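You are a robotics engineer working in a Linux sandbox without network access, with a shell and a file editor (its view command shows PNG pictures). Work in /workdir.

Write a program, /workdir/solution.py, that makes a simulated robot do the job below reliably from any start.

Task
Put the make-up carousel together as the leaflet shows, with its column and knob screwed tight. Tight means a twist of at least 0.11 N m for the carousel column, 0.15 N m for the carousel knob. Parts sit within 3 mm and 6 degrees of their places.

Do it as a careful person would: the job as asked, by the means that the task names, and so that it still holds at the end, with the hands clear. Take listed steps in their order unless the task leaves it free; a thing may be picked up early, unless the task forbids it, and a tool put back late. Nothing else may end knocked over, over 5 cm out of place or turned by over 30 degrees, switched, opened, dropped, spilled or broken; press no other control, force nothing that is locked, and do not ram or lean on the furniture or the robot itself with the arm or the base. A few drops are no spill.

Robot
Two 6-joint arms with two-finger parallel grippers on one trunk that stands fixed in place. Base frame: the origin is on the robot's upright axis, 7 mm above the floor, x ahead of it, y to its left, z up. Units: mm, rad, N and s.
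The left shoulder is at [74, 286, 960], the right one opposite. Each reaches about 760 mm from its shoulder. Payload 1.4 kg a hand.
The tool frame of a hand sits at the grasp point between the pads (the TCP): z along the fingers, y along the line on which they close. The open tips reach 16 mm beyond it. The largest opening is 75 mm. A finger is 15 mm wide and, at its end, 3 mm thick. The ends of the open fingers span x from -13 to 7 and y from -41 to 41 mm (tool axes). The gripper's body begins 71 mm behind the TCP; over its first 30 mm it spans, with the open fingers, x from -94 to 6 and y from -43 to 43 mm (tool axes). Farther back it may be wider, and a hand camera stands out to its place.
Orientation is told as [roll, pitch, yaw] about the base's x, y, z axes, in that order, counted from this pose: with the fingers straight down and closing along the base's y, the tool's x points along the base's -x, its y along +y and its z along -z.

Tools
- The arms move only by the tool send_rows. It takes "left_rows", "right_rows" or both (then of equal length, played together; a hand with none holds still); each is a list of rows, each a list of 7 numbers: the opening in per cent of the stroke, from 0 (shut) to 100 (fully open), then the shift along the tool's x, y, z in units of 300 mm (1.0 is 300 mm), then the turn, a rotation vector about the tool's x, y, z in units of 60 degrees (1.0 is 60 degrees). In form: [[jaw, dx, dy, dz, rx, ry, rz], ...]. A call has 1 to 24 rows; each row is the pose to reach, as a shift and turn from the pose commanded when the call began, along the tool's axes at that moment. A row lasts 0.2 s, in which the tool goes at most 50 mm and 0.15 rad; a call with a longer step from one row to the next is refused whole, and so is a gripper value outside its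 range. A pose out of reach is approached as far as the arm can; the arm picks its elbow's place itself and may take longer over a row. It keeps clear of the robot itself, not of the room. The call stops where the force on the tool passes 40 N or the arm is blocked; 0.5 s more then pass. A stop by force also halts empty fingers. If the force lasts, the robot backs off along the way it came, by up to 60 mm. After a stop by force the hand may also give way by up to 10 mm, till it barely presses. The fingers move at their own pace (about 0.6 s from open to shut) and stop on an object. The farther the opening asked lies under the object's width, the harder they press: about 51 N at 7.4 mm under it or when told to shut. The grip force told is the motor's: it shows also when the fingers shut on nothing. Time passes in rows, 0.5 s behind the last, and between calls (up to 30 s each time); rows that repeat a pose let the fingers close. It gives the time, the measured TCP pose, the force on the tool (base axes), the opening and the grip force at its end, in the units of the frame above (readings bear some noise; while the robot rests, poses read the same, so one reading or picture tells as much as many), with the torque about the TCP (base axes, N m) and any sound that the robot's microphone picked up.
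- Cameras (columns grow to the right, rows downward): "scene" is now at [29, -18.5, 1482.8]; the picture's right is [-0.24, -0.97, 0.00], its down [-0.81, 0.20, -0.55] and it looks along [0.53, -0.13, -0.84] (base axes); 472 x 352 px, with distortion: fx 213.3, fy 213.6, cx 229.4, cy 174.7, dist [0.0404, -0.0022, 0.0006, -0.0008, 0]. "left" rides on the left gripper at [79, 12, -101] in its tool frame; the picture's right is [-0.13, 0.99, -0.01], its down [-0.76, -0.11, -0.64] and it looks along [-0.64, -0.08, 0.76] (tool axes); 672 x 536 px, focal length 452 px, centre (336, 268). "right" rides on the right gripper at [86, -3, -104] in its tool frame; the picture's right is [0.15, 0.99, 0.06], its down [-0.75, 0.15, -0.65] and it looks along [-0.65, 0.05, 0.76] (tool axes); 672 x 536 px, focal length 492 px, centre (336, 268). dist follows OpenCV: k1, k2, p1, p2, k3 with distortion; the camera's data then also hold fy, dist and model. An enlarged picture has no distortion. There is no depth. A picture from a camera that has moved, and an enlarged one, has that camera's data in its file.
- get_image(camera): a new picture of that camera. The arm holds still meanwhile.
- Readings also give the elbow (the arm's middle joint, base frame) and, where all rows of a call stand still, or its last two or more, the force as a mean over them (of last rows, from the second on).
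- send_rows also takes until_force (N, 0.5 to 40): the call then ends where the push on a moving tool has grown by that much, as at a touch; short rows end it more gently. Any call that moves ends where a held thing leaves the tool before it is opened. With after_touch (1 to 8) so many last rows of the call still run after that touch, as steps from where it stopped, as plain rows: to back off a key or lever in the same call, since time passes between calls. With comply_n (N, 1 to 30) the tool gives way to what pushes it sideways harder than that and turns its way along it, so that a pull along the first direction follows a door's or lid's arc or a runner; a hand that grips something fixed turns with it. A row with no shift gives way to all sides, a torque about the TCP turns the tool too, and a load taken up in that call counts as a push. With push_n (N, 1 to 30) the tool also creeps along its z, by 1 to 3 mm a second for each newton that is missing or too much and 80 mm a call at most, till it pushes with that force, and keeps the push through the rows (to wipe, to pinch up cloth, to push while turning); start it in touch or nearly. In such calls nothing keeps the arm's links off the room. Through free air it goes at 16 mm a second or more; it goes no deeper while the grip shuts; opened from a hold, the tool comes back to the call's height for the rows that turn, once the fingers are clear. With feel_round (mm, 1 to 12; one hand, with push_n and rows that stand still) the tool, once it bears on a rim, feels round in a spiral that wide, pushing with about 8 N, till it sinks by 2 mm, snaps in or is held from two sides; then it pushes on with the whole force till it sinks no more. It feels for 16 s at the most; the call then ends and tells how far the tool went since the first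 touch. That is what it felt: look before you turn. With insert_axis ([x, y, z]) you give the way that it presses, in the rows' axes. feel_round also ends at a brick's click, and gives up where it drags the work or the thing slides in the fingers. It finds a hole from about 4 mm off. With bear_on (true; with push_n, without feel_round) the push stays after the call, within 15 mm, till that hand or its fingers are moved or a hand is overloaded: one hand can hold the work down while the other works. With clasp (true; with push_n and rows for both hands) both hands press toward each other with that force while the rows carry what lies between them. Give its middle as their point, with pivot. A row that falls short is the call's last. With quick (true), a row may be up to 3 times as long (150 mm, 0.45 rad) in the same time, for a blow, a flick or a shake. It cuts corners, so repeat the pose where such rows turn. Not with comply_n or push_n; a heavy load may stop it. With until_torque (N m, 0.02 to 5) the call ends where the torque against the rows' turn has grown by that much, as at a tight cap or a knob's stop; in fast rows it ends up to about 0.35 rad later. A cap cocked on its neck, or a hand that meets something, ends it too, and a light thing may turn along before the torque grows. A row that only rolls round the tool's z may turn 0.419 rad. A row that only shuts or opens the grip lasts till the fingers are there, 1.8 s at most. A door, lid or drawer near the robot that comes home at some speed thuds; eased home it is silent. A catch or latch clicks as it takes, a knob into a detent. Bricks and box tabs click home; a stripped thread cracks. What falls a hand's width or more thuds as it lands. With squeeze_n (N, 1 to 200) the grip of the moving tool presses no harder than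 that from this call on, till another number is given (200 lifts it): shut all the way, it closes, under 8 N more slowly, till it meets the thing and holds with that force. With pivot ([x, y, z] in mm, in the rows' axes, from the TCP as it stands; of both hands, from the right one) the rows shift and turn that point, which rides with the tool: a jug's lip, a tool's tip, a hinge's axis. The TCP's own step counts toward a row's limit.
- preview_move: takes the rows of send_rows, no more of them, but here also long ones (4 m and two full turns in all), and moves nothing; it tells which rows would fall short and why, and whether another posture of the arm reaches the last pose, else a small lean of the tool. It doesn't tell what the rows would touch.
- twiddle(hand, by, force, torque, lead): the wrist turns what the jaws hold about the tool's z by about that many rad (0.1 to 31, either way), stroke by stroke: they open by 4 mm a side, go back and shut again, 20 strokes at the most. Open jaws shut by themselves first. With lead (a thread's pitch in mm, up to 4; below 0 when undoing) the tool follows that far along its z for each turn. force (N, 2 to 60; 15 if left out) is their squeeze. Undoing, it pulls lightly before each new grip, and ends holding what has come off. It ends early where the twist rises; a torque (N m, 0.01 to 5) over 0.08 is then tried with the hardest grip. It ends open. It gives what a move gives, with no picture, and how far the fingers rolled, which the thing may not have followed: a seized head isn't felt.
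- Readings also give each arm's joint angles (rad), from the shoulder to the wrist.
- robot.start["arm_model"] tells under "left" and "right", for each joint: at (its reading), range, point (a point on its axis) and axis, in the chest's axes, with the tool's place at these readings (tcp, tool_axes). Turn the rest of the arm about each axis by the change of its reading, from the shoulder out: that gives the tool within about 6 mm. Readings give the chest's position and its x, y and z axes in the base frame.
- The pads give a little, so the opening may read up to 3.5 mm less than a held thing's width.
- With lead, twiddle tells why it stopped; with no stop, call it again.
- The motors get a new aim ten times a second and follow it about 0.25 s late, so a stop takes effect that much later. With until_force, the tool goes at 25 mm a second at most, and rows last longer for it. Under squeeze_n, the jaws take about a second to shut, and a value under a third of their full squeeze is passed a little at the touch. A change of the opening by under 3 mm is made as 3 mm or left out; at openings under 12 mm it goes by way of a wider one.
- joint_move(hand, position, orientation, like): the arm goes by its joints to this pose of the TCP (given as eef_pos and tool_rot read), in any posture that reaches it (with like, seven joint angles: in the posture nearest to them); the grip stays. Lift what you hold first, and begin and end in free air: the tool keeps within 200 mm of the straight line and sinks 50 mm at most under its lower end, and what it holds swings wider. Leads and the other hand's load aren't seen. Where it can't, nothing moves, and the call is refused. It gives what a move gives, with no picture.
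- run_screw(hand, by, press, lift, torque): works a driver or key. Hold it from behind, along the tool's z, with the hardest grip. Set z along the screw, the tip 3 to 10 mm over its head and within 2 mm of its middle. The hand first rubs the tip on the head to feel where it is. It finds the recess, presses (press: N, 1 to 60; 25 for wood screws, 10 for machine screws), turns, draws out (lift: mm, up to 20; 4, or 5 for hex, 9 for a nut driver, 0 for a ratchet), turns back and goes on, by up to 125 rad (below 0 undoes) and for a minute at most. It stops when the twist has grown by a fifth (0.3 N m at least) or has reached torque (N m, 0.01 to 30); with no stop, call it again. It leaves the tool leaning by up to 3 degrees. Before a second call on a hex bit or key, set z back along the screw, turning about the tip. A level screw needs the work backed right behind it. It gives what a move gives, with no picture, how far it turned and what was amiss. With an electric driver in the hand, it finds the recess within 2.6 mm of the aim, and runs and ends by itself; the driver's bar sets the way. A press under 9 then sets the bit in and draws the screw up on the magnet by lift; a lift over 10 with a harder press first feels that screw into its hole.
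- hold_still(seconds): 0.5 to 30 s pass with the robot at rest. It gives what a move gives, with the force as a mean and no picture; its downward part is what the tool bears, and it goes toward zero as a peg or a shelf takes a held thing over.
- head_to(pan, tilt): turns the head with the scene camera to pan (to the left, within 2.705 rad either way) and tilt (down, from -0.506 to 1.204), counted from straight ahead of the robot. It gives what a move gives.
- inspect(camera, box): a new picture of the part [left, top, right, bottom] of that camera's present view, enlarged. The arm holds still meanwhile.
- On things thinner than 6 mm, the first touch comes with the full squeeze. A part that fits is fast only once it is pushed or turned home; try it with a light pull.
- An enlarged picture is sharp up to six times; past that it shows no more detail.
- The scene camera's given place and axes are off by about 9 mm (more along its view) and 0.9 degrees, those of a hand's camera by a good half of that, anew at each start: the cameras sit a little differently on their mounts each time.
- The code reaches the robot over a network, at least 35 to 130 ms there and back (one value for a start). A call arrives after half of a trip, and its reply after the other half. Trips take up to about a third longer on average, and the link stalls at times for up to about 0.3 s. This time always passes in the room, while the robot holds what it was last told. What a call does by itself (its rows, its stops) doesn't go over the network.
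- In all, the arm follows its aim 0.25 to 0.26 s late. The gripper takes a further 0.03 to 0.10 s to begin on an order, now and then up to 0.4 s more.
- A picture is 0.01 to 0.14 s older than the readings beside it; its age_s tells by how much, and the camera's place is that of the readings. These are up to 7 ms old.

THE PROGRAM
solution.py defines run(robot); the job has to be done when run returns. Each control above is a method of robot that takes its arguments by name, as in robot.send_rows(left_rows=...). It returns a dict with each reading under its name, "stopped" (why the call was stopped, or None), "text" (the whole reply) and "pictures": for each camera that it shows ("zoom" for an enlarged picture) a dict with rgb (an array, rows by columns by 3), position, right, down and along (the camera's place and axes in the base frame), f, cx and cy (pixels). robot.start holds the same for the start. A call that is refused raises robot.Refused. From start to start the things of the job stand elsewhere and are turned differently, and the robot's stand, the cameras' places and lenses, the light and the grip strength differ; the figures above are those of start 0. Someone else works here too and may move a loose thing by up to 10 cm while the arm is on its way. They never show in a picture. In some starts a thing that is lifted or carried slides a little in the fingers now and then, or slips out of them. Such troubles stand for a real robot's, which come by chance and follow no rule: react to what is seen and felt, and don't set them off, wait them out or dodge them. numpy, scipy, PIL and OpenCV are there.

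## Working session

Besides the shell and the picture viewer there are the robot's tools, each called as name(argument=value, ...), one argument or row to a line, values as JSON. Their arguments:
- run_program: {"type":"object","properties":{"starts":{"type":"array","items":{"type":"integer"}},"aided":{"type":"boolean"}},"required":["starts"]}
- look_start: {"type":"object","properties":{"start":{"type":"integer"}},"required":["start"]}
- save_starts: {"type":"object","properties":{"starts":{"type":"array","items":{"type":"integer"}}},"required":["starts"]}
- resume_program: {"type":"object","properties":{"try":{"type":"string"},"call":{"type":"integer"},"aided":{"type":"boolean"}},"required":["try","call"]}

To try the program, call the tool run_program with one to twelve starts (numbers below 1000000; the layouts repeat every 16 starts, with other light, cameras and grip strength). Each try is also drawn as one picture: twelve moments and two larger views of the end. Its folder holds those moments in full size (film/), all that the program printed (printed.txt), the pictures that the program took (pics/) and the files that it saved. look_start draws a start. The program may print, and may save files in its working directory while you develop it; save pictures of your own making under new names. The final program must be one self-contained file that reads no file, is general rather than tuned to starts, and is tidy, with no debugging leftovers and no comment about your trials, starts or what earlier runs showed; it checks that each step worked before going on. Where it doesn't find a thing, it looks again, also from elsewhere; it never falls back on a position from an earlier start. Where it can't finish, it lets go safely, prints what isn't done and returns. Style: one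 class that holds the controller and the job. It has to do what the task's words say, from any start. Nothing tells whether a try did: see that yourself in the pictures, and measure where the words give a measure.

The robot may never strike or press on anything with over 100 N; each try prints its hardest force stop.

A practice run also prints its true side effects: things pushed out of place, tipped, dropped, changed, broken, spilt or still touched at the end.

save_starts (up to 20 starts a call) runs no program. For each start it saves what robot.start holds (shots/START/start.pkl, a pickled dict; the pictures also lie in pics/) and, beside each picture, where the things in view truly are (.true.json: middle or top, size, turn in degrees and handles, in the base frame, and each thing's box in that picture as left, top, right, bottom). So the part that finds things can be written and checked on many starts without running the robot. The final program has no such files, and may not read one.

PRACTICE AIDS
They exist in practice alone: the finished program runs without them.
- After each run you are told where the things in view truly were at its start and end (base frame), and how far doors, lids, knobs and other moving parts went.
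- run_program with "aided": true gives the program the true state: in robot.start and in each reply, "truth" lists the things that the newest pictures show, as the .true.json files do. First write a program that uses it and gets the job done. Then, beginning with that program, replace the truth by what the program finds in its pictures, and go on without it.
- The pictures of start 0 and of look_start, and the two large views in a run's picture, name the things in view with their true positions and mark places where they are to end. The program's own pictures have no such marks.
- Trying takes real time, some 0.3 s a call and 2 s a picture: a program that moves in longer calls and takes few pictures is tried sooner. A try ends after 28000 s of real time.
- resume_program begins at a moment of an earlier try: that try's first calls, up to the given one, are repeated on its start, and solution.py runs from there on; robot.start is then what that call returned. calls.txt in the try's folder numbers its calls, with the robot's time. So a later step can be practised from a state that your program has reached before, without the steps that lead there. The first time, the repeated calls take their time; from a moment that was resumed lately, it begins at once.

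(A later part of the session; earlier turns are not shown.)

```bash
cd /workdir && cat src/b_vision.py
```

```text
# ---------------------------------------------------------------- pictures

def camera_pose(picture):
    out = shift(*picture["position"])
    axes = np.c_[picture["right"], picture["down"], picture["along"]]
    out[:3, :3] = Rotation.from_matrix(axes).as_matrix()
    return out


def make_view(picture, arm=None):
    """A picture without distortion; arm is the one that carries its camera."""
    image = cv2.GaussianBlur(np.asarray(picture["rgb"], np.float32), (0, 0), 0.7)
    return Record(image=image, size=np.array(image.shape[1::-1]), f=picture["f"],
                  centre=np.array([picture["cx"], picture["cy"]]) - 0.5,
                  given=camera_pose(picture), arm=arm, fields={})


def project(view, points):
    """The pixels of points that are given in the camera's frame."""
    return points[..., :2] / np.maximum(points[..., 2:], 1) * view.f + view.centre


def in_picture(view, pixels, border=3):
    return ((pixels > border) & (pixels < view.size - 1 - border)).all(-1)


def sample(image, pixels):
    """The image at pixels (rows, columns, 2); zero outside of it."""
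    return cv2.remap(image, pixels.astype(np.float32), None, cv2.INTER_LINEAR)


def edge_directions(image):
    """For each pixel, how strong an edge it is on and which way that runs."""
    dx, dy = (cv2.Sobel(image, -1, *order, scale=1 / 8) for order in ((1, 0), (0, 1)))
    xx, yy, xy = (cv2.transform(a * b, np.ones((1, 3))) for a, b in ((dx, dx), (dy, dy), (dx, dy)))
    energy = xx + yy + 1e-3
    cosine, sine = (yy - xx) / energy, -2 * xy / energy
    strength = energy / (energy + 12 + cv2.GaussianBlur(energy, (0, 0), 2) / 2)
    return cv2.merge([strength * wave
                      for wave in (cosine, sine, 2 * cosine ** 2 - 1, 2 * sine * cosine)])


def edge_field(view, blur):
    if not view.fields:
        view.fields[0] = edge_directions(view.image)
    if blur not in view.fields:
        view.fields[blur] = cv2.GaussianBlur(view.fields[0], (0, 0), blur)
    return view.fields[blur]


def edge_match(view, edges, poses, blur):
    """How well the edge points lie on the picture's edges, for each of the poses."""
    count = len(edges)
    ends = np.r_[edges[:, :3], edges[:, :3] + edges[:, 3:]]
    ends = np.c_[ends, np.ones(2 * count)].T.astype(np.float32)
    lens = np.array([[view.f, 0, view.centre[0]], [0, view.f, view.centre[1]], [0, 0, 1]])
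    scores = []
    for first in range(0, len(poses), 1000):
        rows = (lens @ poses[first:first + 1000, :3]).astype(np.float32)
        depth = np.maximum(rows[:, 2] @ ends, 1)
        u, v = rows[:, 0] @ ends / depth, rows[:, 1] @ ends / depth
        du, dv = u[:, count:] - u[:, :count], v[:, count:] - v[:, :count]
        square = du * du + dv * dv + 1e-9
        cosine, sine = (du * du - dv * dv) / square, 2 * du * dv / square
        field = cv2.remap(edge_field(view, blur), u[:, :count], v[:, :count], cv2.INTER_NEAREST)
        scores.append((field[..., 0] * cosine + field[..., 1] * sine
                       + field[..., 2] * (2 * cosine * cosine - 1)
                       + field[..., 3] * (2 * sine * cosine)).mean(1))
    return np.concatenate(scores) * np.hypot(blur, 1) / 2


def thinned(rows, count):
    """At most count of the rows, spread evenly over them."""
    return rows[np.linspace(0, len(rows) - 1, min(count, len(rows))).astype(int)]


def edge_geometry(view, edges, pose):
    """Pixels and normals of edge points, and their slopes by twist and by growth."""
    points = apply(pose, edges[:, :3])
    pixels = project(view, points)
    along = unit(project(view, points + 0.1 * edges[:, 3:] @ pose[:3, :3].T) - pixels)
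    normals = np.c_[along[:, 1], -along[:, 0]]
    depth = points[:, 2:]
    pull = np.c_[normals, -(normals * points[:, :2] / depth).sum(1)] * view.f / depth
    pull = pull @ pose[:3, :3]
    return pixels, normals, np.c_[pull, np.cross(edges[:, :3], pull), (pull * edges[:, :3]).sum(1)]


def nearest_edges(view, pixels, normals, reach):
    """For each half pixel along the normals, the nearest edge's offset and strength."""
    offsets = np.arange(-reach - 1, reach + 1.01, 0.5)
    line = pixels[:, None] + normals[:, None] * offsets[:, None]
    beside = (normals[:, ::-1] * (1, -1))[:, None]
    colours = sum(sample(view.image, line + k * beside) for k in (-1, 0, 1)) / 3
    slope = length(colours[:, 2:] - colours[:, :-2]) * in_picture(view, line[:, 1:-1], 1)
    before, here, after = slope[:, :-2], slope[:, 1:-1], slope[:, 2:]
    offsets = offsets[2:-2]
    nearby = cv2.dilate(slope, np.ones((1, 11)))[:, 1:-1]
    peak = (here >= before) & (here > after) & (here > np.maximum(2.5, 0.12 * nearby))
    exact = offsets + 0.25 * (before - after) / np.minimum(before - 2 * here + after, -1e-6)
    index = np.arange(len(offsets))
    left = np.maximum.accumulate(np.where(peak, index, -999), axis=1)
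    right = np.minimum.accumulate(np.where(peak, index, 999)[:, ::-1], axis=1)[:, ::-1]
    nearest = np.where(index - left < right - index, left, right).clip(0, index[-1])
    return (np.take_along_axis(np.where(peak, exact, 99), nearest, 1),
            np.take_along_axis(peak * here / (here + 3), nearest, 1))


def snap(view, edges, pose, root, starts, widths):
    """Slide an outline onto the picture's edges from each start; keep the best.

    The outline's twist and growth are root @ u, where u has a unit normal prior.
    """
    origin = starts[0]
    change = root @ origin
    pixels, normals, slopes = edge_geometry(view, edges, displaced(pose, change))
    slopes = slopes @ root
    reach = int(min(np.abs((starts - origin) @ slopes.T).max() + 2.5 * widths[0] + 1, 20))
    offsets, strengths = nearest_edges(view, pixels, normals, reach)
    rows, u = np.arange(len(edges)), starts.copy()
    products = (slopes[:, :, None] * slopes[:, None]).reshape(len(edges), -1)
    independent = min(1.0, 60 / len(edges))
    for width in widths:
        expected = (u - origin) @ slopes.T
        column = np.round((expected + reach) * 2).astype(int).clip(0, 4 * reach)
        miss = offsets[rows, column] - expected
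        weight = strengths[rows, column] / (1 + (miss / width) ** 2) ** 2
        trust = weight * independent / (0.6 * width) ** 2
        information = (trust @ products).reshape(-1, 7, 7) + np.eye(7)
        u += np.linalg.solve(information, ((trust * miss) @ slopes - u)[..., None])[..., 0]
    scores = weight.mean(1) - (u * u).sum(1) / (4 * len(edges) * independent)
    best = scores.argmax()
    return Record(u=u[best], information=information[best], score=scores[best],
                  weights=weight[best])


def displaced(pose, change):
    """The pose after twists in its own frame, with its axes stretched by the growth."""
    out = pose @ motion(change[..., :6])
    out[..., :3, :3] *= 1 + change[..., 6, None, None]
    return out


def fit_outline(view, edges_at, pose, spread, random):
    """Find an outline in a picture, near the pose expected in the camera's frame.

    edges_at gives its visible edge points at a pose; spread is the covariance of
    its twist and growth. Gives None where too little of it is in sight.
    """
    edges = edges_at(pose)
    if len(edges) < 12:
        return None
    root = np.linalg.cholesky(spread)
    slopes = edge_geometry(view, edges, pose)[2] @ root
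    squares, axes = np.linalg.eigh(slopes.T @ slopes / len(edges))

    def around(centres, pixels, count):
        """Guesses near the centres that move the outline by about so many pixels."""
        steps = random.normal(size=(count, len(centres), 7)) / np.sqrt(1 + squares / pixels ** 2)
        steps[0] = 0
        return (centres + steps @ axes.T).reshape(-1, 7)

    guesses = np.zeros((1, 7))
    if squares[-1] > 9:
        few = thinned(edges, 70)
        count = int(np.clip(40 * np.sqrt(1 + squares / 9).prod(), 200, 4000))
        pool = around(guesses, 1e3, count) * 1.2
        for blur, keep in ((4, 24), (4, 12), (1.5, 6), (1.5, 3)):
            match = edge_match(view, few, displaced(pose, pool @ root.T), blur)
            pool = pool[np.argsort(0.004 * (pool * pool).sum(1) - match)[:200]]
            guesses = []
            while len(pool) and len(guesses) < keep:
                guesses.append(pool[0])
                pool = pool[((pool - pool[0]) @ axes) ** 2 @ squares > blur ** 2 + 4]
            guesses = np.array(guesses)
            pool = around(guesses, blur, 50)
    pixels = min(2.5, np.sqrt(squares[-1]))
    best = max((snap(view, thinned(edges, 200), pose, root, around(guess[None], 2 * pixels, 40),
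                     (3, 2, 1.5, 1, 1, 0.8)) for guess in guesses), key=lambda fit: fit.score)
    if (best.u @ axes) ** 2 @ squares > 4:
        edges = edges_at(pose @ motion((root @ best.u)[:6]))
        if len(edges) < 12:
            return None
    best = snap(view, edges, pose, root, around(best.u[None], pixels / 2, 16), (1.5, 1, 0.8, 0.8))
    best = snap(view, edges, pose, root, best.u[None], (0.8, 0.8, 0.8))
    unroot = np.linalg.inv(root)
    return Record(score=best.score, weights=best.weights, edges=edges,
                  pose=displaced(pose, root @ best.u), pull=unroot.T @ best.information @ best.u,
                  information=unroot.T @ (best.information - np.eye(7)) @ unroot)


MAP_CELL, MAP_CORNER = 3, np.array([150, -800])
MAP_POINTS = np.dstack([*(np.indices((280, 500)) * MAP_CELL + MAP_CORNER[:, None, None]),
                        np.zeros((280, 500))])


def on_map(values, points):
    """A table map's values under points in the world."""
    cells = ((points[..., :2] - MAP_CORNER) / MAP_CELL).round().astype(int)
    cells = cells.clip(0, np.array(values.shape) - 1)
    return values[cells[..., 0], cells[..., 1]]


def tints(colours):
    """Brightness, redness and blueness of colours, on log scales."""
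    logs = np.log(colours + 4)
    return np.stack([logs[..., 1], logs[..., 0] - logs[..., 1], logs[..., 2] - logs[..., 1]], -1)


def has_colour(colour, tint):
    """Which tints, counted from the table's, can belong to a part of that colour."""
    bright, red, blue = np.moveaxis(tint, -1, 0)
    if colour == "pink":
        return (red > 0.11) & (blue > 0) & (bright > -1)
    if colour == "plum":
        return (red > 0.14) & (red + blue > 0.1) & (blue > -0.3) & (bright < -0.2)
    if colour == "gold":
        return (blue < -0.18) & (red + blue < 0)
    if colour == "table":
        return (abs(red + bright / 10) < 0.07) & (abs(blue) < 0.11) & (abs(bright + 0.35) < 0.55)
    return (red < 0.15) & (blue > -0.15) & (bright > -1)
```

```bash
cd /workdir && cat src/c_estimate.py
```

```text
# ---------------------------------------------------------------- the job

TABLE, SCALE, HEAD = 0, 1, slice(2, 8)
GOOD_FIT, SURE_FIT = 0.41, 0.46
NUDGED = np.array([4, 4, 0.3, 0.005, 0.005, 0.1])
SLIPPED = np.array([4, 0.3, 4, 0.03, 0.15, 0.03])
SEARCH_ORDER = ("lower tier", "upper tier", "foot", "cup", "divider", "column", "knob", "ring")
FOREIGN_HEIGHT, TRUNK_RADIUS, ARMS_APART = 28, 150, 12
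JOINT_SPARE, RISE = 0.06, 65
PITCH, MOST_TURNS, TIGHT = 1.25, 12, 0.35
ATTEMPTS = 6
LIFTING = np.array([0, -1, 0, 1, 0, 0])


class CarouselJob:
    """The estimate of the world, the control of both arms and the job's steps."""

    def __init__(self, robot):
        self.robot = robot
        self.random = np.random.default_rng(0)
        self.state = np.array([738.0, 1.0, 0, 0, 0, 0, 0, 0])
        self.covariance = np.diag([10, 0.05, 5, 5, 8, 0.01, 0.01, 0.01]) ** 2
        self.arms = [self.make_arm("left", 1), self.make_arm("right", -1)]
        self.parts = [Record(slot=self.add_states(np.zeros(6)), kind=kind, shape=shape, pose=None,
                             parent=None, arm=None, seat=None, fitted=False, marked=True, seen=None)
                      for kind, shape in SHAPES.items() for _ in range(COUNTS.get(kind, 1))]
        self.foot, self.ring, self.lower, self.column, self.upper, self.knob = (
            part for part in self.parts if part.kind not in COUNTS)
        self.lens = robot.start["pictures"]["scene"]
        self.table_room = self.free_room = np.full(MAP_POINTS.shape[:2], 999.0)
        self.overview = self.spot = None
        self.holder = np.zeros(MAP_POINTS.shape[:2], bool)
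        self.note(robot.start)

    # ------------------------------------------------------------ the estimate

    @property
    def scale(self):
        return self.state[SCALE]

    def add_states(self, spreads):
        first = len(self.state)
        self.state = np.pad(self.state, (0, len(spreads)))
        self.covariance = np.pad(self.covariance, (0, len(spreads)))
        self.covariance[first:, first:] = np.diag(spreads) ** 2
        return slice(first, len(self.state))

    def make_arm(self, name, side):
        base, read = shift(60, side * 300, 960), read_pose(self.robot.start, name)
        return Record(name=name, side=side, base=base, read=read, aim=read,
                      joints=joints_for(base, read), directions=np.zeros(6),
                      opening=STROKE, jaw=STROKE,
                      mount=inverse(read) @ camera_pose(self.robot.start["pictures"][name]),
                      mount_slot=self.add_states([3.3, 3.3, 4.5, 0.006, 0.006, 0.006]),
                      error_slot=self.add_states(np.ones(JOINT_ERRORS.size + len(BUILD_ERRORS))),
                      drift_slot=self.add_states(DRIFT))

    def note(self, reply):
        """Take in the readings that a call gave."""
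        self.reply = reply
        for arm in self.arms:
            arm.opening = reply[arm.name + "_grip_width"]
            self.note_pose(arm, read_pose(reply, arm.name))

    def note_pose(self, arm, read):
        joints = joints_for(arm.base, read)
        change = joints - arm.joints
        arm.read, arm.joints = read, joints
        arm.directions = np.clip(arm.directions + change / 0.003, -1, 1)
        arm.frames = joint_frames(arm.base, joints)
        arm.twists = error_twists(arm.frames, joints, arm.directions)
        # What the error model leaves over is new at every posture.
        kept, slot = np.exp(-length(change) / 0.5), arm.drift_slot
        self.state[slot] *= kept
        self.covariance[slot] *= kept
        self.covariance[:, slot] *= kept
        self.unsettle(arm, np.sqrt(1 - kept ** 2))

    def floor(self):
        """The base frame in the world, and the slopes of its twist by the state."""
        slopes = np.zeros((6, len(self.state)))
        slopes[2, TABLE] = -1
        return shift(z=-self.state[TABLE]), slopes

    def corrected(self, pose, slopes, slot):
        """A pose and its slopes, after the twist that the state holds in a slot."""
        pose = pose @ motion(self.state[slot])
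        slopes[:, slot] += adjoint(pose)
        return pose, slopes

    def locate_hand(self, arm):
        error, slopes = self.floor()
        for twists, step in zip(arm.twists, motion(arm.twists @ self.state[arm.error_slot])):
            slopes[:, arm.error_slot] += adjoint(error) @ twists
            error = error @ step
        return self.corrected(error @ arm.read, slopes, arm.drift_slot)

    def locate_camera(self, view):
        if view.arm:
            hand, slopes = self.locate_hand(view.arm)
            return self.corrected(hand @ view.arm.mount, slopes, view.arm.mount_slot)
        floor, slopes = self.floor()
        return self.corrected(floor @ view.given, slopes, HEAD)

    def locate_carrier(self, part):
        if part.arm:
            return self.locate_hand(part.arm)
        if part.parent:
            return self.locate(part.parent)
        return np.eye(4), np.zeros((6, len(self.state)))

    def locate(self, part):
        carrier, slopes = self.locate_carrier(part)
        return self.corrected(carrier @ part.pose, slopes, part.slot)

    def where(self, part):
        return self.locate(part)[0]

    def hand(self, arm):
        return self.locate_hand(arm)[0]

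    def loosen(self, part, spreads, frame=None):
        """Allow for a motion of the part, given in a frame (level axes if none)."""
        pose = self.where(part)
        frame = shift(*self.middle(part)) if frame is None else frame
        root = adjoint(inverse(pose) @ frame) * spreads
        self.covariance[part.slot, part.slot] += root @ root.T

    def middle(self, part):
        return self.where(part)[:3] @ (0, 0, part.shape.height * self.scale / 2, 1)

    def put(self, part, pose, spreads, parent=None, arm=None, frame=None, kept=(0,) * 6):
        """Set a part's pose in the world and what carries it from now on.

        What is known of the twist components that are marked in kept is carried
        over. These and the new spreads are in the frame (level axes if none).
        """
        slopes = self.locate(part)[1] if any(kept) else 0
        part.parent, part.arm = parent, arm
        carrier, carrier_slopes = self.locate_carrier(part)
        part.pose = inverse(carrier) @ pose
        frame = shift(*self.middle(part)) if frame is None else frame
        rows = ((adjoint(inverse(pose) @ frame) * kept) @ adjoint(inverse(frame))
                @ (slopes - carrier_slopes))
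        self.covariance[part.slot] = rows @ self.covariance
        self.covariance[:, part.slot] = self.covariance @ rows.T
        self.loosen(part, spreads, frame)

    def spread(self, slopes, blur):
        return slopes @ self.covariance @ slopes.T + np.diag(blur ** 2)

    def update(self, fit):
        """Take a fitted outline into the estimate."""
        cross = self.covariance @ fit.slopes.T
        gain = cross @ np.linalg.inv(np.eye(7) + fit.information @ self.spread(fit.slopes, fit.blur))
        self.state += gain @ fit.pull
        self.covariance -= gain @ fit.information @ cross.T
        self.covariance = (self.covariance + self.covariance.T) / 2
        for part in self.known():
            part.pose = part.pose @ motion(self.state[part.slot])
            self.state[part.slot] = 0

    def known(self):
        return [part for part in self.parts if part.pose is not None]

    def of_kind(self, kind):
        return [part for part in self.parts if part.kind == kind]

    def lose(self, part):
        part.pose = part.parent = part.arm = None

    def in_holder(self, part):
        return part.kind == "divider" and not (part.arm or part.parent) and part.pose[2, 2] > 0.7

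    def robot_balls(self, arm):
        """Balls that fill an arm and its hand, in the world."""
        return np.r_[move_balls(self.hand(arm), hand_balls(arm.opening, arm.mount[:3, 3])),
                     move_balls(self.floor()[0], arm_balls(arm.frames))]

    # ------------------------------------------------------------ seeing

    def view_from(self, picture, arm=None):
        """A view, with what stands in the way of sight at this moment."""
        view = make_view(picture, arm)
        if arm:
            self.note_pose(arm, view.given @ inverse(arm.mount))
        view.balls = move_balls(inverse(self.locate_camera(view)[0]),
                                np.vstack([self.robot_balls(each) for each in self.arms]))
        return view

    def hand_view(self, arm):
        return self.view_from(self.robot.get_image(camera=arm.name)["pictures"][arm.name], arm)

    def in_sight(self, view, part, pose, seen, points):
        """Which points of a part can be seen; pose is in the world, seen in the camera."""
        local = apply(seen, points)
        shown = in_picture(view, project(view, local)) & (local[:, 2] > 40)
        if not shown.any():
            return shown
        eye = inverse(seen)[:3, 3]
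        shown &= ~hidden_by_part(part.shape, points / self.scale, eye / self.scale, -0.4)
        shown &= ~hidden_by_balls(view.balls, local, np.zeros(3))
        line = unit(local.mean(0))
        size = length(local - local.mean(0)).max()
        for other in self.known():
            if other is part:
                continue
            frame = inverse(pose) @ self.where(other)
            middle = (seen @ frame)[:3] @ (0, 0, other.shape.height / 2, 1)
            reach = size + 1.1 * np.hypot(other.shape.radius, other.shape.height / 2)
            if length(middle - line * (middle @ line)) < reach:
                both = apply(inverse(frame), np.r_[points, [eye]]) / self.scale
                shown &= ~hidden_by_part(other.shape, both[:-1], both[-1], 0)
        return shown

    def visible_edges(self, view, part, pose, seen):
        edges = outline(part.shape, inverse(seen)[:3, 3] / self.scale, part.marked) * self.scale
        if self.in_holder(part):
            edges = edges[edges[:, 2] > 12]
        return edges[self.in_sight(view, part, pose, seen, edges[:, :3])]

    def fit(self, view, part, sighted=False):
        """Fit a part's outline near where it is expected; None if it isn't in sight.

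        A part that was just sighted in this view keeps to its place in it.
        """
        camera, camera_slopes = self.locate_camera(view)
        pose, slopes = self.locate(part)
        seen = inverse(camera) @ pose
        slopes = np.r_[adjoint(inverse(pose)) @ (slopes - camera_slopes),
                       np.eye(1, len(self.state), SCALE) / self.scale]
        blur = 0.1 * np.r_[1, 1, 1, np.full(4, 1 / part.shape.radius)]
        spread = 1.5 * self.spread(slopes, 4 * blur)
        if part.kind == "divider":
            # Seen edge on, a plate tells little of how it lies within its own plane.
            blur[[0, 2, 4]] *= 1 + 1.5 / max(abs(unit(inverse(seen)[:3, 3])[1]), 0.15) ** 2
        if sighted:
            across = np.c_[np.cross(unit(inverse(seen)[:3, 3]), np.eye(3)), np.zeros((3, 4))]
            spread = np.linalg.inv(np.linalg.inv(spread) + across.T @ across / 3 ** 2)
        fit = fit_outline(view, lambda at: self.visible_edges(view, part, pose, at),
                          seen, spread, self.random)
        if fit:
            fit.slopes, fit.blur = slopes, blur
        return fit

    def surprise(self, fit):
        """The square of how far a fit would move the estimate, in standard deviations."""
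        spread = self.spread(fit.slopes, fit.blur)
        pull = np.linalg.solve(np.eye(7) + fit.information @ spread, fit.pull)
        return pull @ spread @ pull

    def freedom(self, part):
        """What moves if a part does so unnoticed: the body, its spreads and their frame."""
        if part.arm:
            return part, SLIPPED, self.hand(part.arm)
        if not part.fitted:
            return part, NUDGED, None
        widest = self.lower if self.lower.fitted else self.foot
        return self.foot, NUDGED * (part is widest), None

    def observe(self, view, part):
        """Look for a part where it is expected, then as far off as it may have moved.

        True if it is there, False if it isn't, None if the view can't tell.
        """
        fit = self.fit(view, part)
        if not fit or len(fit.edges) < np.clip(len(part.shape.edges) / 5, 35, 90):
            return None
        body, spreads, frame = self.freedom(part)
        if fit.score < SURE_FIT + 0.05 and spreads.any():
            before = self.covariance.copy()
            self.loosen(body, spreads, frame)
            second = self.fit(view, part)
            self.covariance = before
            if second and second.score > fit.score + 0.05 and len(second.edges) >= 35:
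                fit = second
        if fit.score < GOOD_FIT or (self.surprise(fit) > 25 and not spreads.any()):
            return False
        for share in (0.1, 0.3, 1, 3):
            if self.surprise(fit) > 16:
                self.loosen(body, spreads * share, frame)
                if view.arm:
                    self.unsettle(view.arm, 1)
        self.update(fit)
        return True

    def look(self, view, parts=None):
        """Observe the parts in a view, the clearest first, and note which were seen."""
        camera = inverse(self.locate_camera(view)[0])

        def clearness(part):
            pose = self.where(part)
            edges = self.visible_edges(view, part, pose, camera @ pose)
            return len(edges) * (part.kind != "divider")

        for part in sorted(parts or self.known(), key=clearness, reverse=True):
            part.seen = self.observe(view, part)

    def unsettle(self, arm, amount):
        """Allow for more of the tool's twist that its readings don't show."""
        self.covariance[arm.drift_slot, arm.drift_slot] += np.diag(amount * DRIFT) ** 2

    def observe_fingers(self, view):
        """Learn how a hand's camera sits from the outline of its own fingers."""
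        arm = view.arm
        mount = arm.mount @ motion(self.state[arm.mount_slot])
        edges = []
        for side in (1, -1):
            pad_shows = side * mount[1, 3] < arm.opening / 2 - 8
            for corners in [FINGER_OUTSIDE] + [FINGER_BACK] * int(pad_shows):
                corners = (corners + (0, arm.opening / 2, 0)) * (1, side, 1)
                edges += [segment_edge(a, b, 2) for a, b in zip(corners, corners[1:])]
        edges = np.vstack(edges)
        slopes = np.zeros((7, len(self.state)))
        slopes[:6, arm.mount_slot] = -adjoint(mount)
        blur = np.array([0.2, 0.1, 0.2, 0.005, 0.005, 0.005, 0.004])
        fit = fit_outline(
            view, lambda seen: edges[in_picture(view, project(view, apply(seen, edges[:, :3])), 45)],
            inverse(mount), self.spread(slopes, blur), self.random)
        if not fit or fit.score < GOOD_FIT:
            return False
        fit.slopes, fit.blur = slopes, blur
        self.update(fit)
        return True

    def enlarged(self, bearing, focal):
        """An enlarged picture of the head camera, round a bearing (right, down)."""
        lens = self.lens
        size = np.array(lens["rgb"].shape[1::-1])
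        square = np.dot(bearing, bearing)
        k1, k2 = lens.get("dist", (0, 0))[:2]
        middle = (lens["cx"], lens["cy"]) + (1 + k1 * square + k2 * square ** 2) * lens["f"] * bearing
        half = size / 2 * lens["f"] / focal
        middle = np.clip(middle, half, size - half)
        box = np.r_[middle - half, middle + half].round(2).tolist()
        return self.robot.inspect(camera="scene", box=box)["pictures"]["zoom"]

    def head_view(self, point):
        """A close view of a point from the head."""
        local = inverse(self.locate_camera(self.overview)[0])[:3] @ np.r_[point, 1]
        return self.view_from(self.enlarged(local[:2] / local[2], 1300))

    def table_view(self):
        """A sharp view of the whole table, pieced together from enlarged pictures."""
        focal, size = 850, np.array([1340, 670])
        whole = np.zeros((*size[::-1], 3), np.uint8)
        for bearing in itertools.product((-0.52, 0.52, 0), (-0.1925, 0.1925)):
            tile = self.enlarged(np.array(bearing), focal)
            ratio = focal / tile["f"]
            offset = size / 2 - 0.5 - ratio * (np.array([tile["cx"], tile["cy"]]) - 0.5)
            cv2.warpAffine(np.asarray(tile["rgb"], np.uint8), np.c_[np.eye(2) * ratio, offset],
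                           size.tolist(), whole, borderMode=cv2.BORDER_TRANSPARENT)
        return self.view_from(dict(tile, rgb=whole, f=focal, cx=size[0] / 2, cy=size[1] / 2))

    # ------------------------------------------------------------ finding

    def view_tints(self, view):
        """The tints of a view's pixels, counted from the table's."""
        x, y = grid(np.arange(420, 740, 10), np.arange(-500, 200, 10))
        pixels = project(view, apply(inverse(self.locate_camera(view)[0]), np.c_[x, y, 0 * x]))
        pixels = np.r_[pixels[in_picture(view, pixels)], [view.size / 3]]
        tint = tints(view.image)
        return tint - np.median(sample(tint, pixels[None])[0], axis=0)

    def map_table(self, view):
        """Map how far each spot lies from the table's rim and from foreign things."""
        pixels = project(view, apply(inverse(self.locate_camera(view)[0]), MAP_POINTS))
        tint = self.view_tints(view)
        bare = sample(has_colour("table", tint).astype(np.float32), pixels) > 0.5
        lit = bare & (sample(tint, pixels)[..., 0] > -0.5)
        _, labels, sizes, _ = cv2.connectedComponentsWithStats(
            cv2.erode(lit.astype(np.uint8), np.ones((5, 5))))
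        largest = labels == 1 + sizes[1:, cv2.CC_STAT_AREA].argmax()
        table = cv2.fillConvexPoly(np.zeros(bare.shape, np.uint8),
                                   cv2.convexHull(cv2.findNonZero(largest.astype(np.uint8))), 1)
        self.table_room = MAP_CELL * cv2.distanceTransform(table, cv2.DIST_L2, 5)
        foreign = table & ~bare & (sample(self.unexplained(view), pixels) > 0.5)
        _, labels, sizes, _ = cv2.connectedComponentsWithStats(
            cv2.morphologyEx(foreign, cv2.MORPH_OPEN, np.ones((3, 3))))
        # The dividers' holder has the table's colour, so it is mapped by what stands in it.
        for part in filter(self.in_holder, self.known()):
            self.holder |= length((MAP_POINTS - self.middle(part))[..., :2]) < 36
        foreign = self.holder | (labels > 0) & (sizes[labels, cv2.CC_STAT_AREA] > 50)
        self.free_room = MAP_CELL * cv2.distanceTransform(np.uint8(~foreign), cv2.DIST_L2, 5)

    def rest_poses(self, part, usual=True):
        """The usual, or else the unusual, ways for a part to rest on the table."""
        shape, yaws = part.shape, spins(36)
        centred = shift(z=-shape.height * self.scale / 2)
        standing = np.eye(4)[None]
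        lying = yaws @ shift(z=shape.radius * self.scale) @ turn("y", 90 * DEG) @ centred
        if part.kind == "divider":
            return (turn("z", np.arange(36) * 5 * DEG) @ shift(z=8 * self.scale) if usual
                    else yaws[:18] @ shift(z=1.5 * self.scale) @ turn("x", 90 * DEG) @ centred)
        if shape.colour == "gold":
            return lying if usual else standing
        return lying if part.kind == "cup" and not usual else standing

    def likely_poses(self, view, part, rests, tint, fresh):
        """The places on the table where a part's colour and outline match best."""
        camera = inverse(self.locate_camera(view)[0])
        coloured = has_colour(part.shape.colour, tint).astype(np.float32)
        density = cv2.blur(coloured * fresh, (25, 25))
        border = edge_directions(cv2.merge([cv2.GaussianBlur(30 * coloured, (0, 0), 1)] * 3))
        view = Record(**{**vars(view),
                         "fields": {0: (edge_field(view, 0) + border) * fresh[..., None]}})
        dx, dy = grid(*[np.arange(-51, 52, 3.0)] * 2)
        height = (rests[0] @ (0, 0, part.shape.height * 0.8, 1))[2]
        poses, scores = [np.zeros((0, 4, 4))], [[]]
        for x, y in zip(*grid(np.arange(290, 900, 105), np.arange(-680, 640, 105))):
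            pixels = project(view, apply(camera, np.c_[x + dx, y + dy, height + 0 * dx]))
            near = sample(density, pixels[None])[0] > 0.1
            near &= on_map(self.table_room, np.c_[x + dx, y + dy]) > 0
            for rest in rests if near.any() else ():
                eye = inverse(camera @ shift(x, y) @ rest)[:3, 3] / self.scale
                edges = outline(part.shape, eye, part.shape.fold <= 2)
                edges = thinned(edges[~hidden_by_part(part.shape, edges[:, :3], eye, -0.4)], 48)
                trial = shift(x + dx[near], y + dy[near]) @ rest
                match = edge_match(view, edges * self.scale, camera @ trial, 1.5)
                best = np.argsort(-match)[:40]
                poses.append(trial[best])
                scores.append(match[best])
        poses = np.vstack(poses)[np.argsort(-np.concatenate(scores))]
        chosen = []
        while len(poses) and len(chosen) < 8 + COUNTS.get(part.kind, 0):
            chosen.append(poses[0])
            poses = poses[length(poses[:, :3, 3] - poses[0, :3, 3]) > 11]
        return chosen

    def unexplained(self, view):
        """A mask of the pixels that show none of the known parts."""
        camera = inverse(self.locate_camera(view)[0])
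        mask = np.ones(view.image.shape[:2], np.float32)
        for part in self.known():
            for piece in part.shape.pieces:
                points = apply(camera @ self.where(part), piece * self.scale)
                if points[:, 2].min() > 20:
                    hull = cv2.convexHull(project(view, points).round().astype(np.int32))
                    cv2.fillConvexPoly(mask, hull, 0)
        return cv2.erode(mask, np.ones((3, 3)))

    def looks_right(self, view, part, fit, tint, fresh):
        """Whether a fitted part covers fresh pixels of its colour, with the table round it."""
        shape = part.shape
        around = apply(inverse(self.where(part)) @ shift(*self.middle(part)[:2]),
                       circle_edge(max(shape.radius, shape.height / 2) + 22, 0)[:, :3])
        for colour, points, share in ((shape.colour, shape.inside * self.scale, 0.25),
                                      ("table", around, 0.2)):
            pixels = project(view, apply(fit.pose, points))[None]
            counted = sample(fresh, pixels) > 0.5
            if counted.mean() < 0.2 or has_colour(colour, sample(tint, pixels)[counted]).mean() < share:
                return False
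        return True

    def overlaps(self, part):
        """Whether a part, where it is thought to be, would run into another."""
        points = apply(self.where(part), part.shape.inside * self.scale)
        return any(self.distance(other, points).min() < (6 if part.kind == "divider" else -0.5)
                   for other in self.known() if other is not part)

    def distance(self, part, points):
        """Signed distance of points in the world from a part."""
        local = apply(inverse(self.where(part)), points) / self.scale
        return distance_to(part.shape, local) * self.scale

    def find(self, view, kind, usual=True):
        """Search a view of the table for the lost parts of one kind."""
        lost = [part for part in self.of_kind(kind) if part.pose is None]
        if not lost:
            return
        tint, fresh = self.view_tints(view), self.unexplained(view)
        lean = 0.03 if kind in ("divider", "knob", "column") else 0.001

        def attempt(part, pose):
            part.marked = part.shape.fold <= 2
            self.put(part, pose, (3, 3, 20 * lean, lean, lean, 4 * lean))
            fit = None if self.overlaps(part) else self.fit(view, part, sighted=True)
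            good = fit and fit.score > SURE_FIT and self.looks_right(view, part, fit, tint, fresh)
            part.pose = None
            return fit if good else None

        poses = self.likely_poses(view, lost[0], self.rest_poses(lost[0], usual), tint, fresh)
        fits = [(attempt(lost[0], pose), pose) for pose in poses]
        fits = sorted((pair for pair in fits if pair[0]),
                      key=lambda pair: (0.3 - pair[0].score) * np.sqrt(len(pair[0].edges)))
        wanted = len(lost)
        for first, pose in fits:
            fit = lost and first.score > fits[0][0].score - 0.1 and attempt(lost[0], pose)
            if fit:
                part = lost.pop(0)
                self.put(part, pose, (200, 200, 20 * lean, lean, lean, 20 * lean))
                self.update(fit)
                if part.shape.fold > 2:
                    self.observe_turn(view, part)
                fresh = self.unexplained(view)
        if len(lost) < wanted:
            self.find(view, kind, usual)

    def observe_turn(self, view, part):
        """Find how a tier is turned, from scratch, by its ribs or seats."""
        pose, shape = self.where(part), part.shape
        seen = inverse(self.locate_camera(view)[0]) @ pose
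        fine = turn("z", np.arange(-5, 5, 0.5) * DEG)
        turns, scores = [], []
        for coarse in turn("z", (np.arange(0, 360 / shape.fold, 10) + 5 - 180 / shape.fold) * DEG):
            marks = shape.edges[:shape.marks] * self.scale
            marks = marks[self.in_sight(view, part, pose @ coarse, seen @ coarse, marks[:, :3])]
            if len(marks) > 12:
                turns += list(coarse @ fine)
                scores += list(edge_match(view, marks, seen @ coarse @ fine, 0.7))
        if turns:
            part.marked = True
            self.put(part, pose @ turns[np.argmax(scores)], (0.5, 0.5, 0, 0, 0, 0.02),
                     part.parent, part.arm, pose, kept=(1, 1, 1, 1, 1, 0))
        return self.observe(view, part)
```

```bash
cd /workdir && cat src/d_motion.py
```

```text
    # ------------------------------------------------------------ planning

    def other(self, arm):
        return self.arms[arm is self.arms[0]]

    def held(self, arm):
        return next((part for part in self.known() if part.arm is arm), None)

    def scaled(self, poses):
        """Poses within a part of scale 1, for the parts' true size."""
        out = poses.copy()
        out[..., :3, 3] *= self.scale
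        return out

    def rough_arm(self, arm):
        """An arm's base in the world and its joints' offsets, which are enough to plan by."""
        errors, twist = self.state[arm.error_slot], np.zeros(6)
        for error, (joint, component, spread) in zip(errors[JOINT_ERRORS.size:], BUILD_ERRORS):
            twist[component] += error * spread * (joint == 0)
        offsets = (errors[:JOINT_ERRORS.size].reshape(6, -1) * JOINT_ERRORS)[:, 0]
        return self.floor()[0] @ arm.base @ motion(twist), offsets

    def joints_at(self, arm, poses):
        """Roughly what the joints would read with the hand at poses in the world."""
        base, offsets = self.rough_arm(arm)
        return joints_for(base, poses) - offsets

    def reading_for(self, arm, pose):
        """The tool pose that the motors would tell with the hand at a pose in the world."""
        read = joint_frames(arm.base, self.joints_at(arm, pose).clip(JOINT_LOW, JOINT_HIGH))[-1]
        for _ in range(3):
            joints = joints_for(arm.base, read).clip(JOINT_LOW, JOINT_HIGH)
            twists = error_twists(joint_frames(arm.base, joints), joints, arm.directions)
            there = Record(**{**vars(arm), "read": read, "twists": twists})
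            read = read @ inverse(self.hand(there)) @ pose
        return read

    def gaps(self, arm, balls, ignored=()):
        """How far each of an arm's balls is from all else, up to some centimetres."""
        points, radii = balls[..., :3].reshape(-1, 3), balls[..., 3].ravel()
        foreign = np.hypot(on_map(self.free_room, points),
                           np.maximum(points[:, 2] - FOREIGN_HEIGHT, 0))
        distance = np.min([points[:, 2], foreign, length(points[:, :2]) - TRUNK_RADIUS], 0)
        for part in self.known():
            if part.arm is not arm and part not in ignored:
                reach = np.hypot(part.shape.radius, part.shape.height / 2) + 45
                near = length(points - self.middle(part)) < reach + radii
                distance[near] = np.minimum(distance[near], self.distance(part, points[near]))
        if self.other(arm) not in ignored:
            others = self.robot_balls(self.other(arm))
            others = np.r_[others[:56:7], others[others[:, 3] > 8]]
            low, high = others[:, :3].min(0) - 130, others[:, :3].max(0) + 130
            near = ((points > low) & (points < high)).all(1)
            apart = (cdist(points[near], others[:, :3]) - others[:, 3]).min(1) - ARMS_APART
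            distance[near] = np.minimum(distance[near], apart)
        return (distance - radii).reshape(balls.shape[:-1])

    def moving_balls(self, arm, opening):
        """Balls round a hand, with more to spare away from its tips, in tool axes."""
        balls = hand_balls(opening, arm.mount[:3, 3])
        balls[:, 3] += np.clip(-balls[:, 2] / 20, 0, 3)
        return balls

    def pose_costs(self, arm, poses, opening, ignored=(), rise=RISE):
        """How awkward each hand pose is, with the way up from it; infinite if impossible."""
        shape, poses = poses.shape[:-2], poses.reshape(-1, 4, 4)
        balls = self.moving_balls(arm, opening)
        costs = np.full(len(poses), np.inf)
        good = np.flatnonzero(joint_room(self.joints_at(arm, poses)) > JOINT_SPARE)
        good = good[(poses[good, 2, :3] @ balls[:, :3].T + poses[good, 2, 3:] > balls[:, 3]).all(1)]
        for some in np.array_split(good, 1 + len(good) // 500):
            ways = np.array([backed_off(poses[some], share * rise) for share in (0, 0.4, 1)])
            room = joint_room(self.joints_at(arm, ways)).min(0)
            gaps = self.gaps(arm, move_balls(ways, balls), ignored).min(0)
            cost = (3 * np.maximum(0.3 - room, 0)
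                    + 0.02 * length(np.maximum(np.minimum(2 * balls[:, 3], 10) - gaps, 0)))
            costs[some] = np.where((room > JOINT_SPARE) & (gaps.min(1) > 0), cost, np.inf)
        return costs.reshape(shape)

    def grips(self, part):
        """The hand's poses on a part, in the part's frame, by way and spin; and the ways' costs."""
        grip = GRIPS[part.kind]
        ways = self.scaled(grip.contacts) @ grip.hands
        balls = move_balls(ways, self.moving_balls(self.arms[0], self.opening_for(part)))
        gaps = self.scale * distance_to(part.shape, balls[..., :3].reshape(-1, 3) / self.scale)
        clear = (gaps.reshape(balls.shape[:-1]) > balls[..., 3]).all(-1)
        return Record(poses=grip.spins @ ways[clear][:, None], costs=(grip.costs * clear)[clear])

    def opening_for(self, part):
        return min(GRIPS[part.kind].opening * self.scale, STROKE)

    def grip_costs(self, part, poses, grips):
        """The costs of grips on a part at some poses, by arm, pose, way and spin."""
        hands = poses[:, None, None] @ grips.poses
        return grips.costs[:, None] + lean_costs(hands) + [
            self.pose_costs(arm, hands, self.opening_for(part), (part, self.other(arm)))
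            for arm in self.arms]

    def clear_way(self, arm, goal):
        """Joint angles along a way to the goal's that keeps the arm and its load clear."""
        base, offsets = self.rough_arm(arm)
        balls, load = self.moving_balls(arm, max(arm.opening, arm.jaw)), self.held(arm)
        if load:
            skin = np.r_[thinned(np.vstack(load.shape.pieces), 90), load.shape.inside[:20]]
            balls = np.r_[balls, np.c_[apply(load.pose, skin * self.scale), np.full(len(skin), 2)]]
        share = np.linspace(0, 1, 33)[:, None]
        direct = arm.joints + (goal - arm.joints) * share ** 2 * (3 - 2 * share)
        best, best_spare = None, -np.inf
        for effort in range(120):
            detour = 0.1 * min(effort, effort % 9) * LIFTING
            detour = detour + self.random.normal(size=6) * 0.05 * (effort // 9)
            way = (direct + detour * np.sin(np.pi * share)).clip(JOINT_LOW + 0.03, JOINT_HIGH - 0.03)
            frames = joint_frames(base, way + offsets)
            gaps = self.gaps(arm, np.concatenate(
                [move_balls(frames[-1], balls), arm_balls(frames)], 1)).min(1)
            wanted = np.minimum(gaps[0] + 80 * share, gaps[-1] + 80 * (1 - share)).clip(None, 25)
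            spare = (gaps - wanted.ravel()).min()
            if spare > best_spare:
                best, best_spare = way, spare
            if spare > -2:
                break
        if best_spare < -18:
            raise RuntimeError(f"the {arm.name} arm has no clear way")
        return best

    # ------------------------------------------------------------ moving

    def play(self, arm, poses, **options):
        """Send the tool through poses, given as its motors would read them."""
        way = [arm.aim]
        for pose in poses:
            step = inverse(way[-1]) @ pose
            rows = max(length(step[:3, 3]) / 48, length(turn_vector(step)) / 0.145)
            way += list(straight(way[-1], pose, int(rows) + 1))
        for first in range(1, len(way), 24):
            some = np.array(way[first:first + 24])
            steps = inverse(arm.aim) @ some
            rows = np.c_[np.full(len(some), min(100 * arm.jaw / STROKE, 100)),
                         steps[:, :3, 3] / 300, turn_vector(steps) / (60 * DEG)]
            self.note(self.robot.send_rows(**{arm.name + "_rows": rows.tolist()}, **options))
            arm.aim = arm.read if self.reply["stopped"] else some[-1]
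            if self.reply["stopped"]:
                raise RuntimeError(f"the {arm.name} arm was stopped: {self.reply['stopped']}")

    def set_jaw(self, arm, opening, squeeze=200):
        arm.jaw = opening
        self.play(arm, [arm.aim], squeeze_n=squeeze)

    def travel(self, arm, pose):
        """Take the hand to a pose by a clear way, starting and ending gently."""
        goal = self.reading_for(arm, pose)
        way = self.clear_way(arm, joints_for(arm.base, goal))
        poses = joint_frames(arm.base, way)[-1]
        steps = inverse(poses[:-1]) @ poses[1:]
        rows = np.r_[0, np.cumsum(np.maximum(length(steps[:, :3, 3]) / 44,
                                             length(turn_vector(steps)) / 0.135))]
        count = np.arange(1, int(rows[-1]) + 4)
        done = np.cumsum(np.minimum(count, count[::-1]).clip(None, 3))
        joints = np.transpose([np.interp(done / done[-1] * rows[-1], rows, each) for each in way.T])
        self.play(arm, [*joint_frames(arm.base, joints[:-1])[-1], goal])

    def move(self, arm, pose, pace=15):
        """Go straight to a pose, by pace mm a row, allowing for the lag that the arm has now."""
        goal = self.reading_for(arm, pose) @ inverse(arm.read) @ arm.aim
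        self.play(arm, straight(arm.aim, goal, int(length((goal - arm.aim)[:3, 3]) / pace) + 1))

    def nudge(self, arm, *steps):
        """Shift the hand's aim slowly by one step after the other."""
        way = [arm.aim]
        for step in steps:
            way += list(straight(way[-1], shift(*step) @ way[-1], int(length(step) / 2.5) + 1))
        self.play(arm, way[1:])

    def wiggle(self, arm, radius):
        """Circle the hand's aim outward to a radius and back to where it was."""
        share = np.arange(1, 25) / 24
        radii, angles = radius * np.sin(np.pi * share), 6 * np.pi * share
        self.play(arm, shift(radii * np.cos(angles), radii * np.sin(angles)) @ arm.aim)

    def settle(self, arm, pose, tolerance=1.0, point=None):
        """Nudge the hand till a point that goes with it (the TCP if none) is in place."""
        goal = self.reading_for(arm, pose)
        local = np.r_[0, 0, 0, 1] if point is None else inverse(pose) @ np.r_[point, 1]
        for _ in range(10):
            miss = (goal - arm.read)[:3] @ local
            if length(turn_vector(inverse(goal) @ arm.read)) > 0.016:
                self.play(arm, straight(arm.aim, goal @ inverse(arm.read) @ arm.aim, 2))
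            elif length(miss * (1, 1, 0.4)) > tolerance:
                self.play(arm, [shift(*miss * np.clip(length(miss) / 5, 0.55, 0.9)) @ arm.aim])
            else:
                break

    def park(self, arm):
        pose = (self.floor()[0] @ shift(170, 560 * arm.side, 1000)
                @ turn("z", 65 * DEG * arm.side) @ TOOL_DOWN)
        if length((pose - self.hand(arm))[:3, 3]) > 40:
            self.travel(arm, pose)
```

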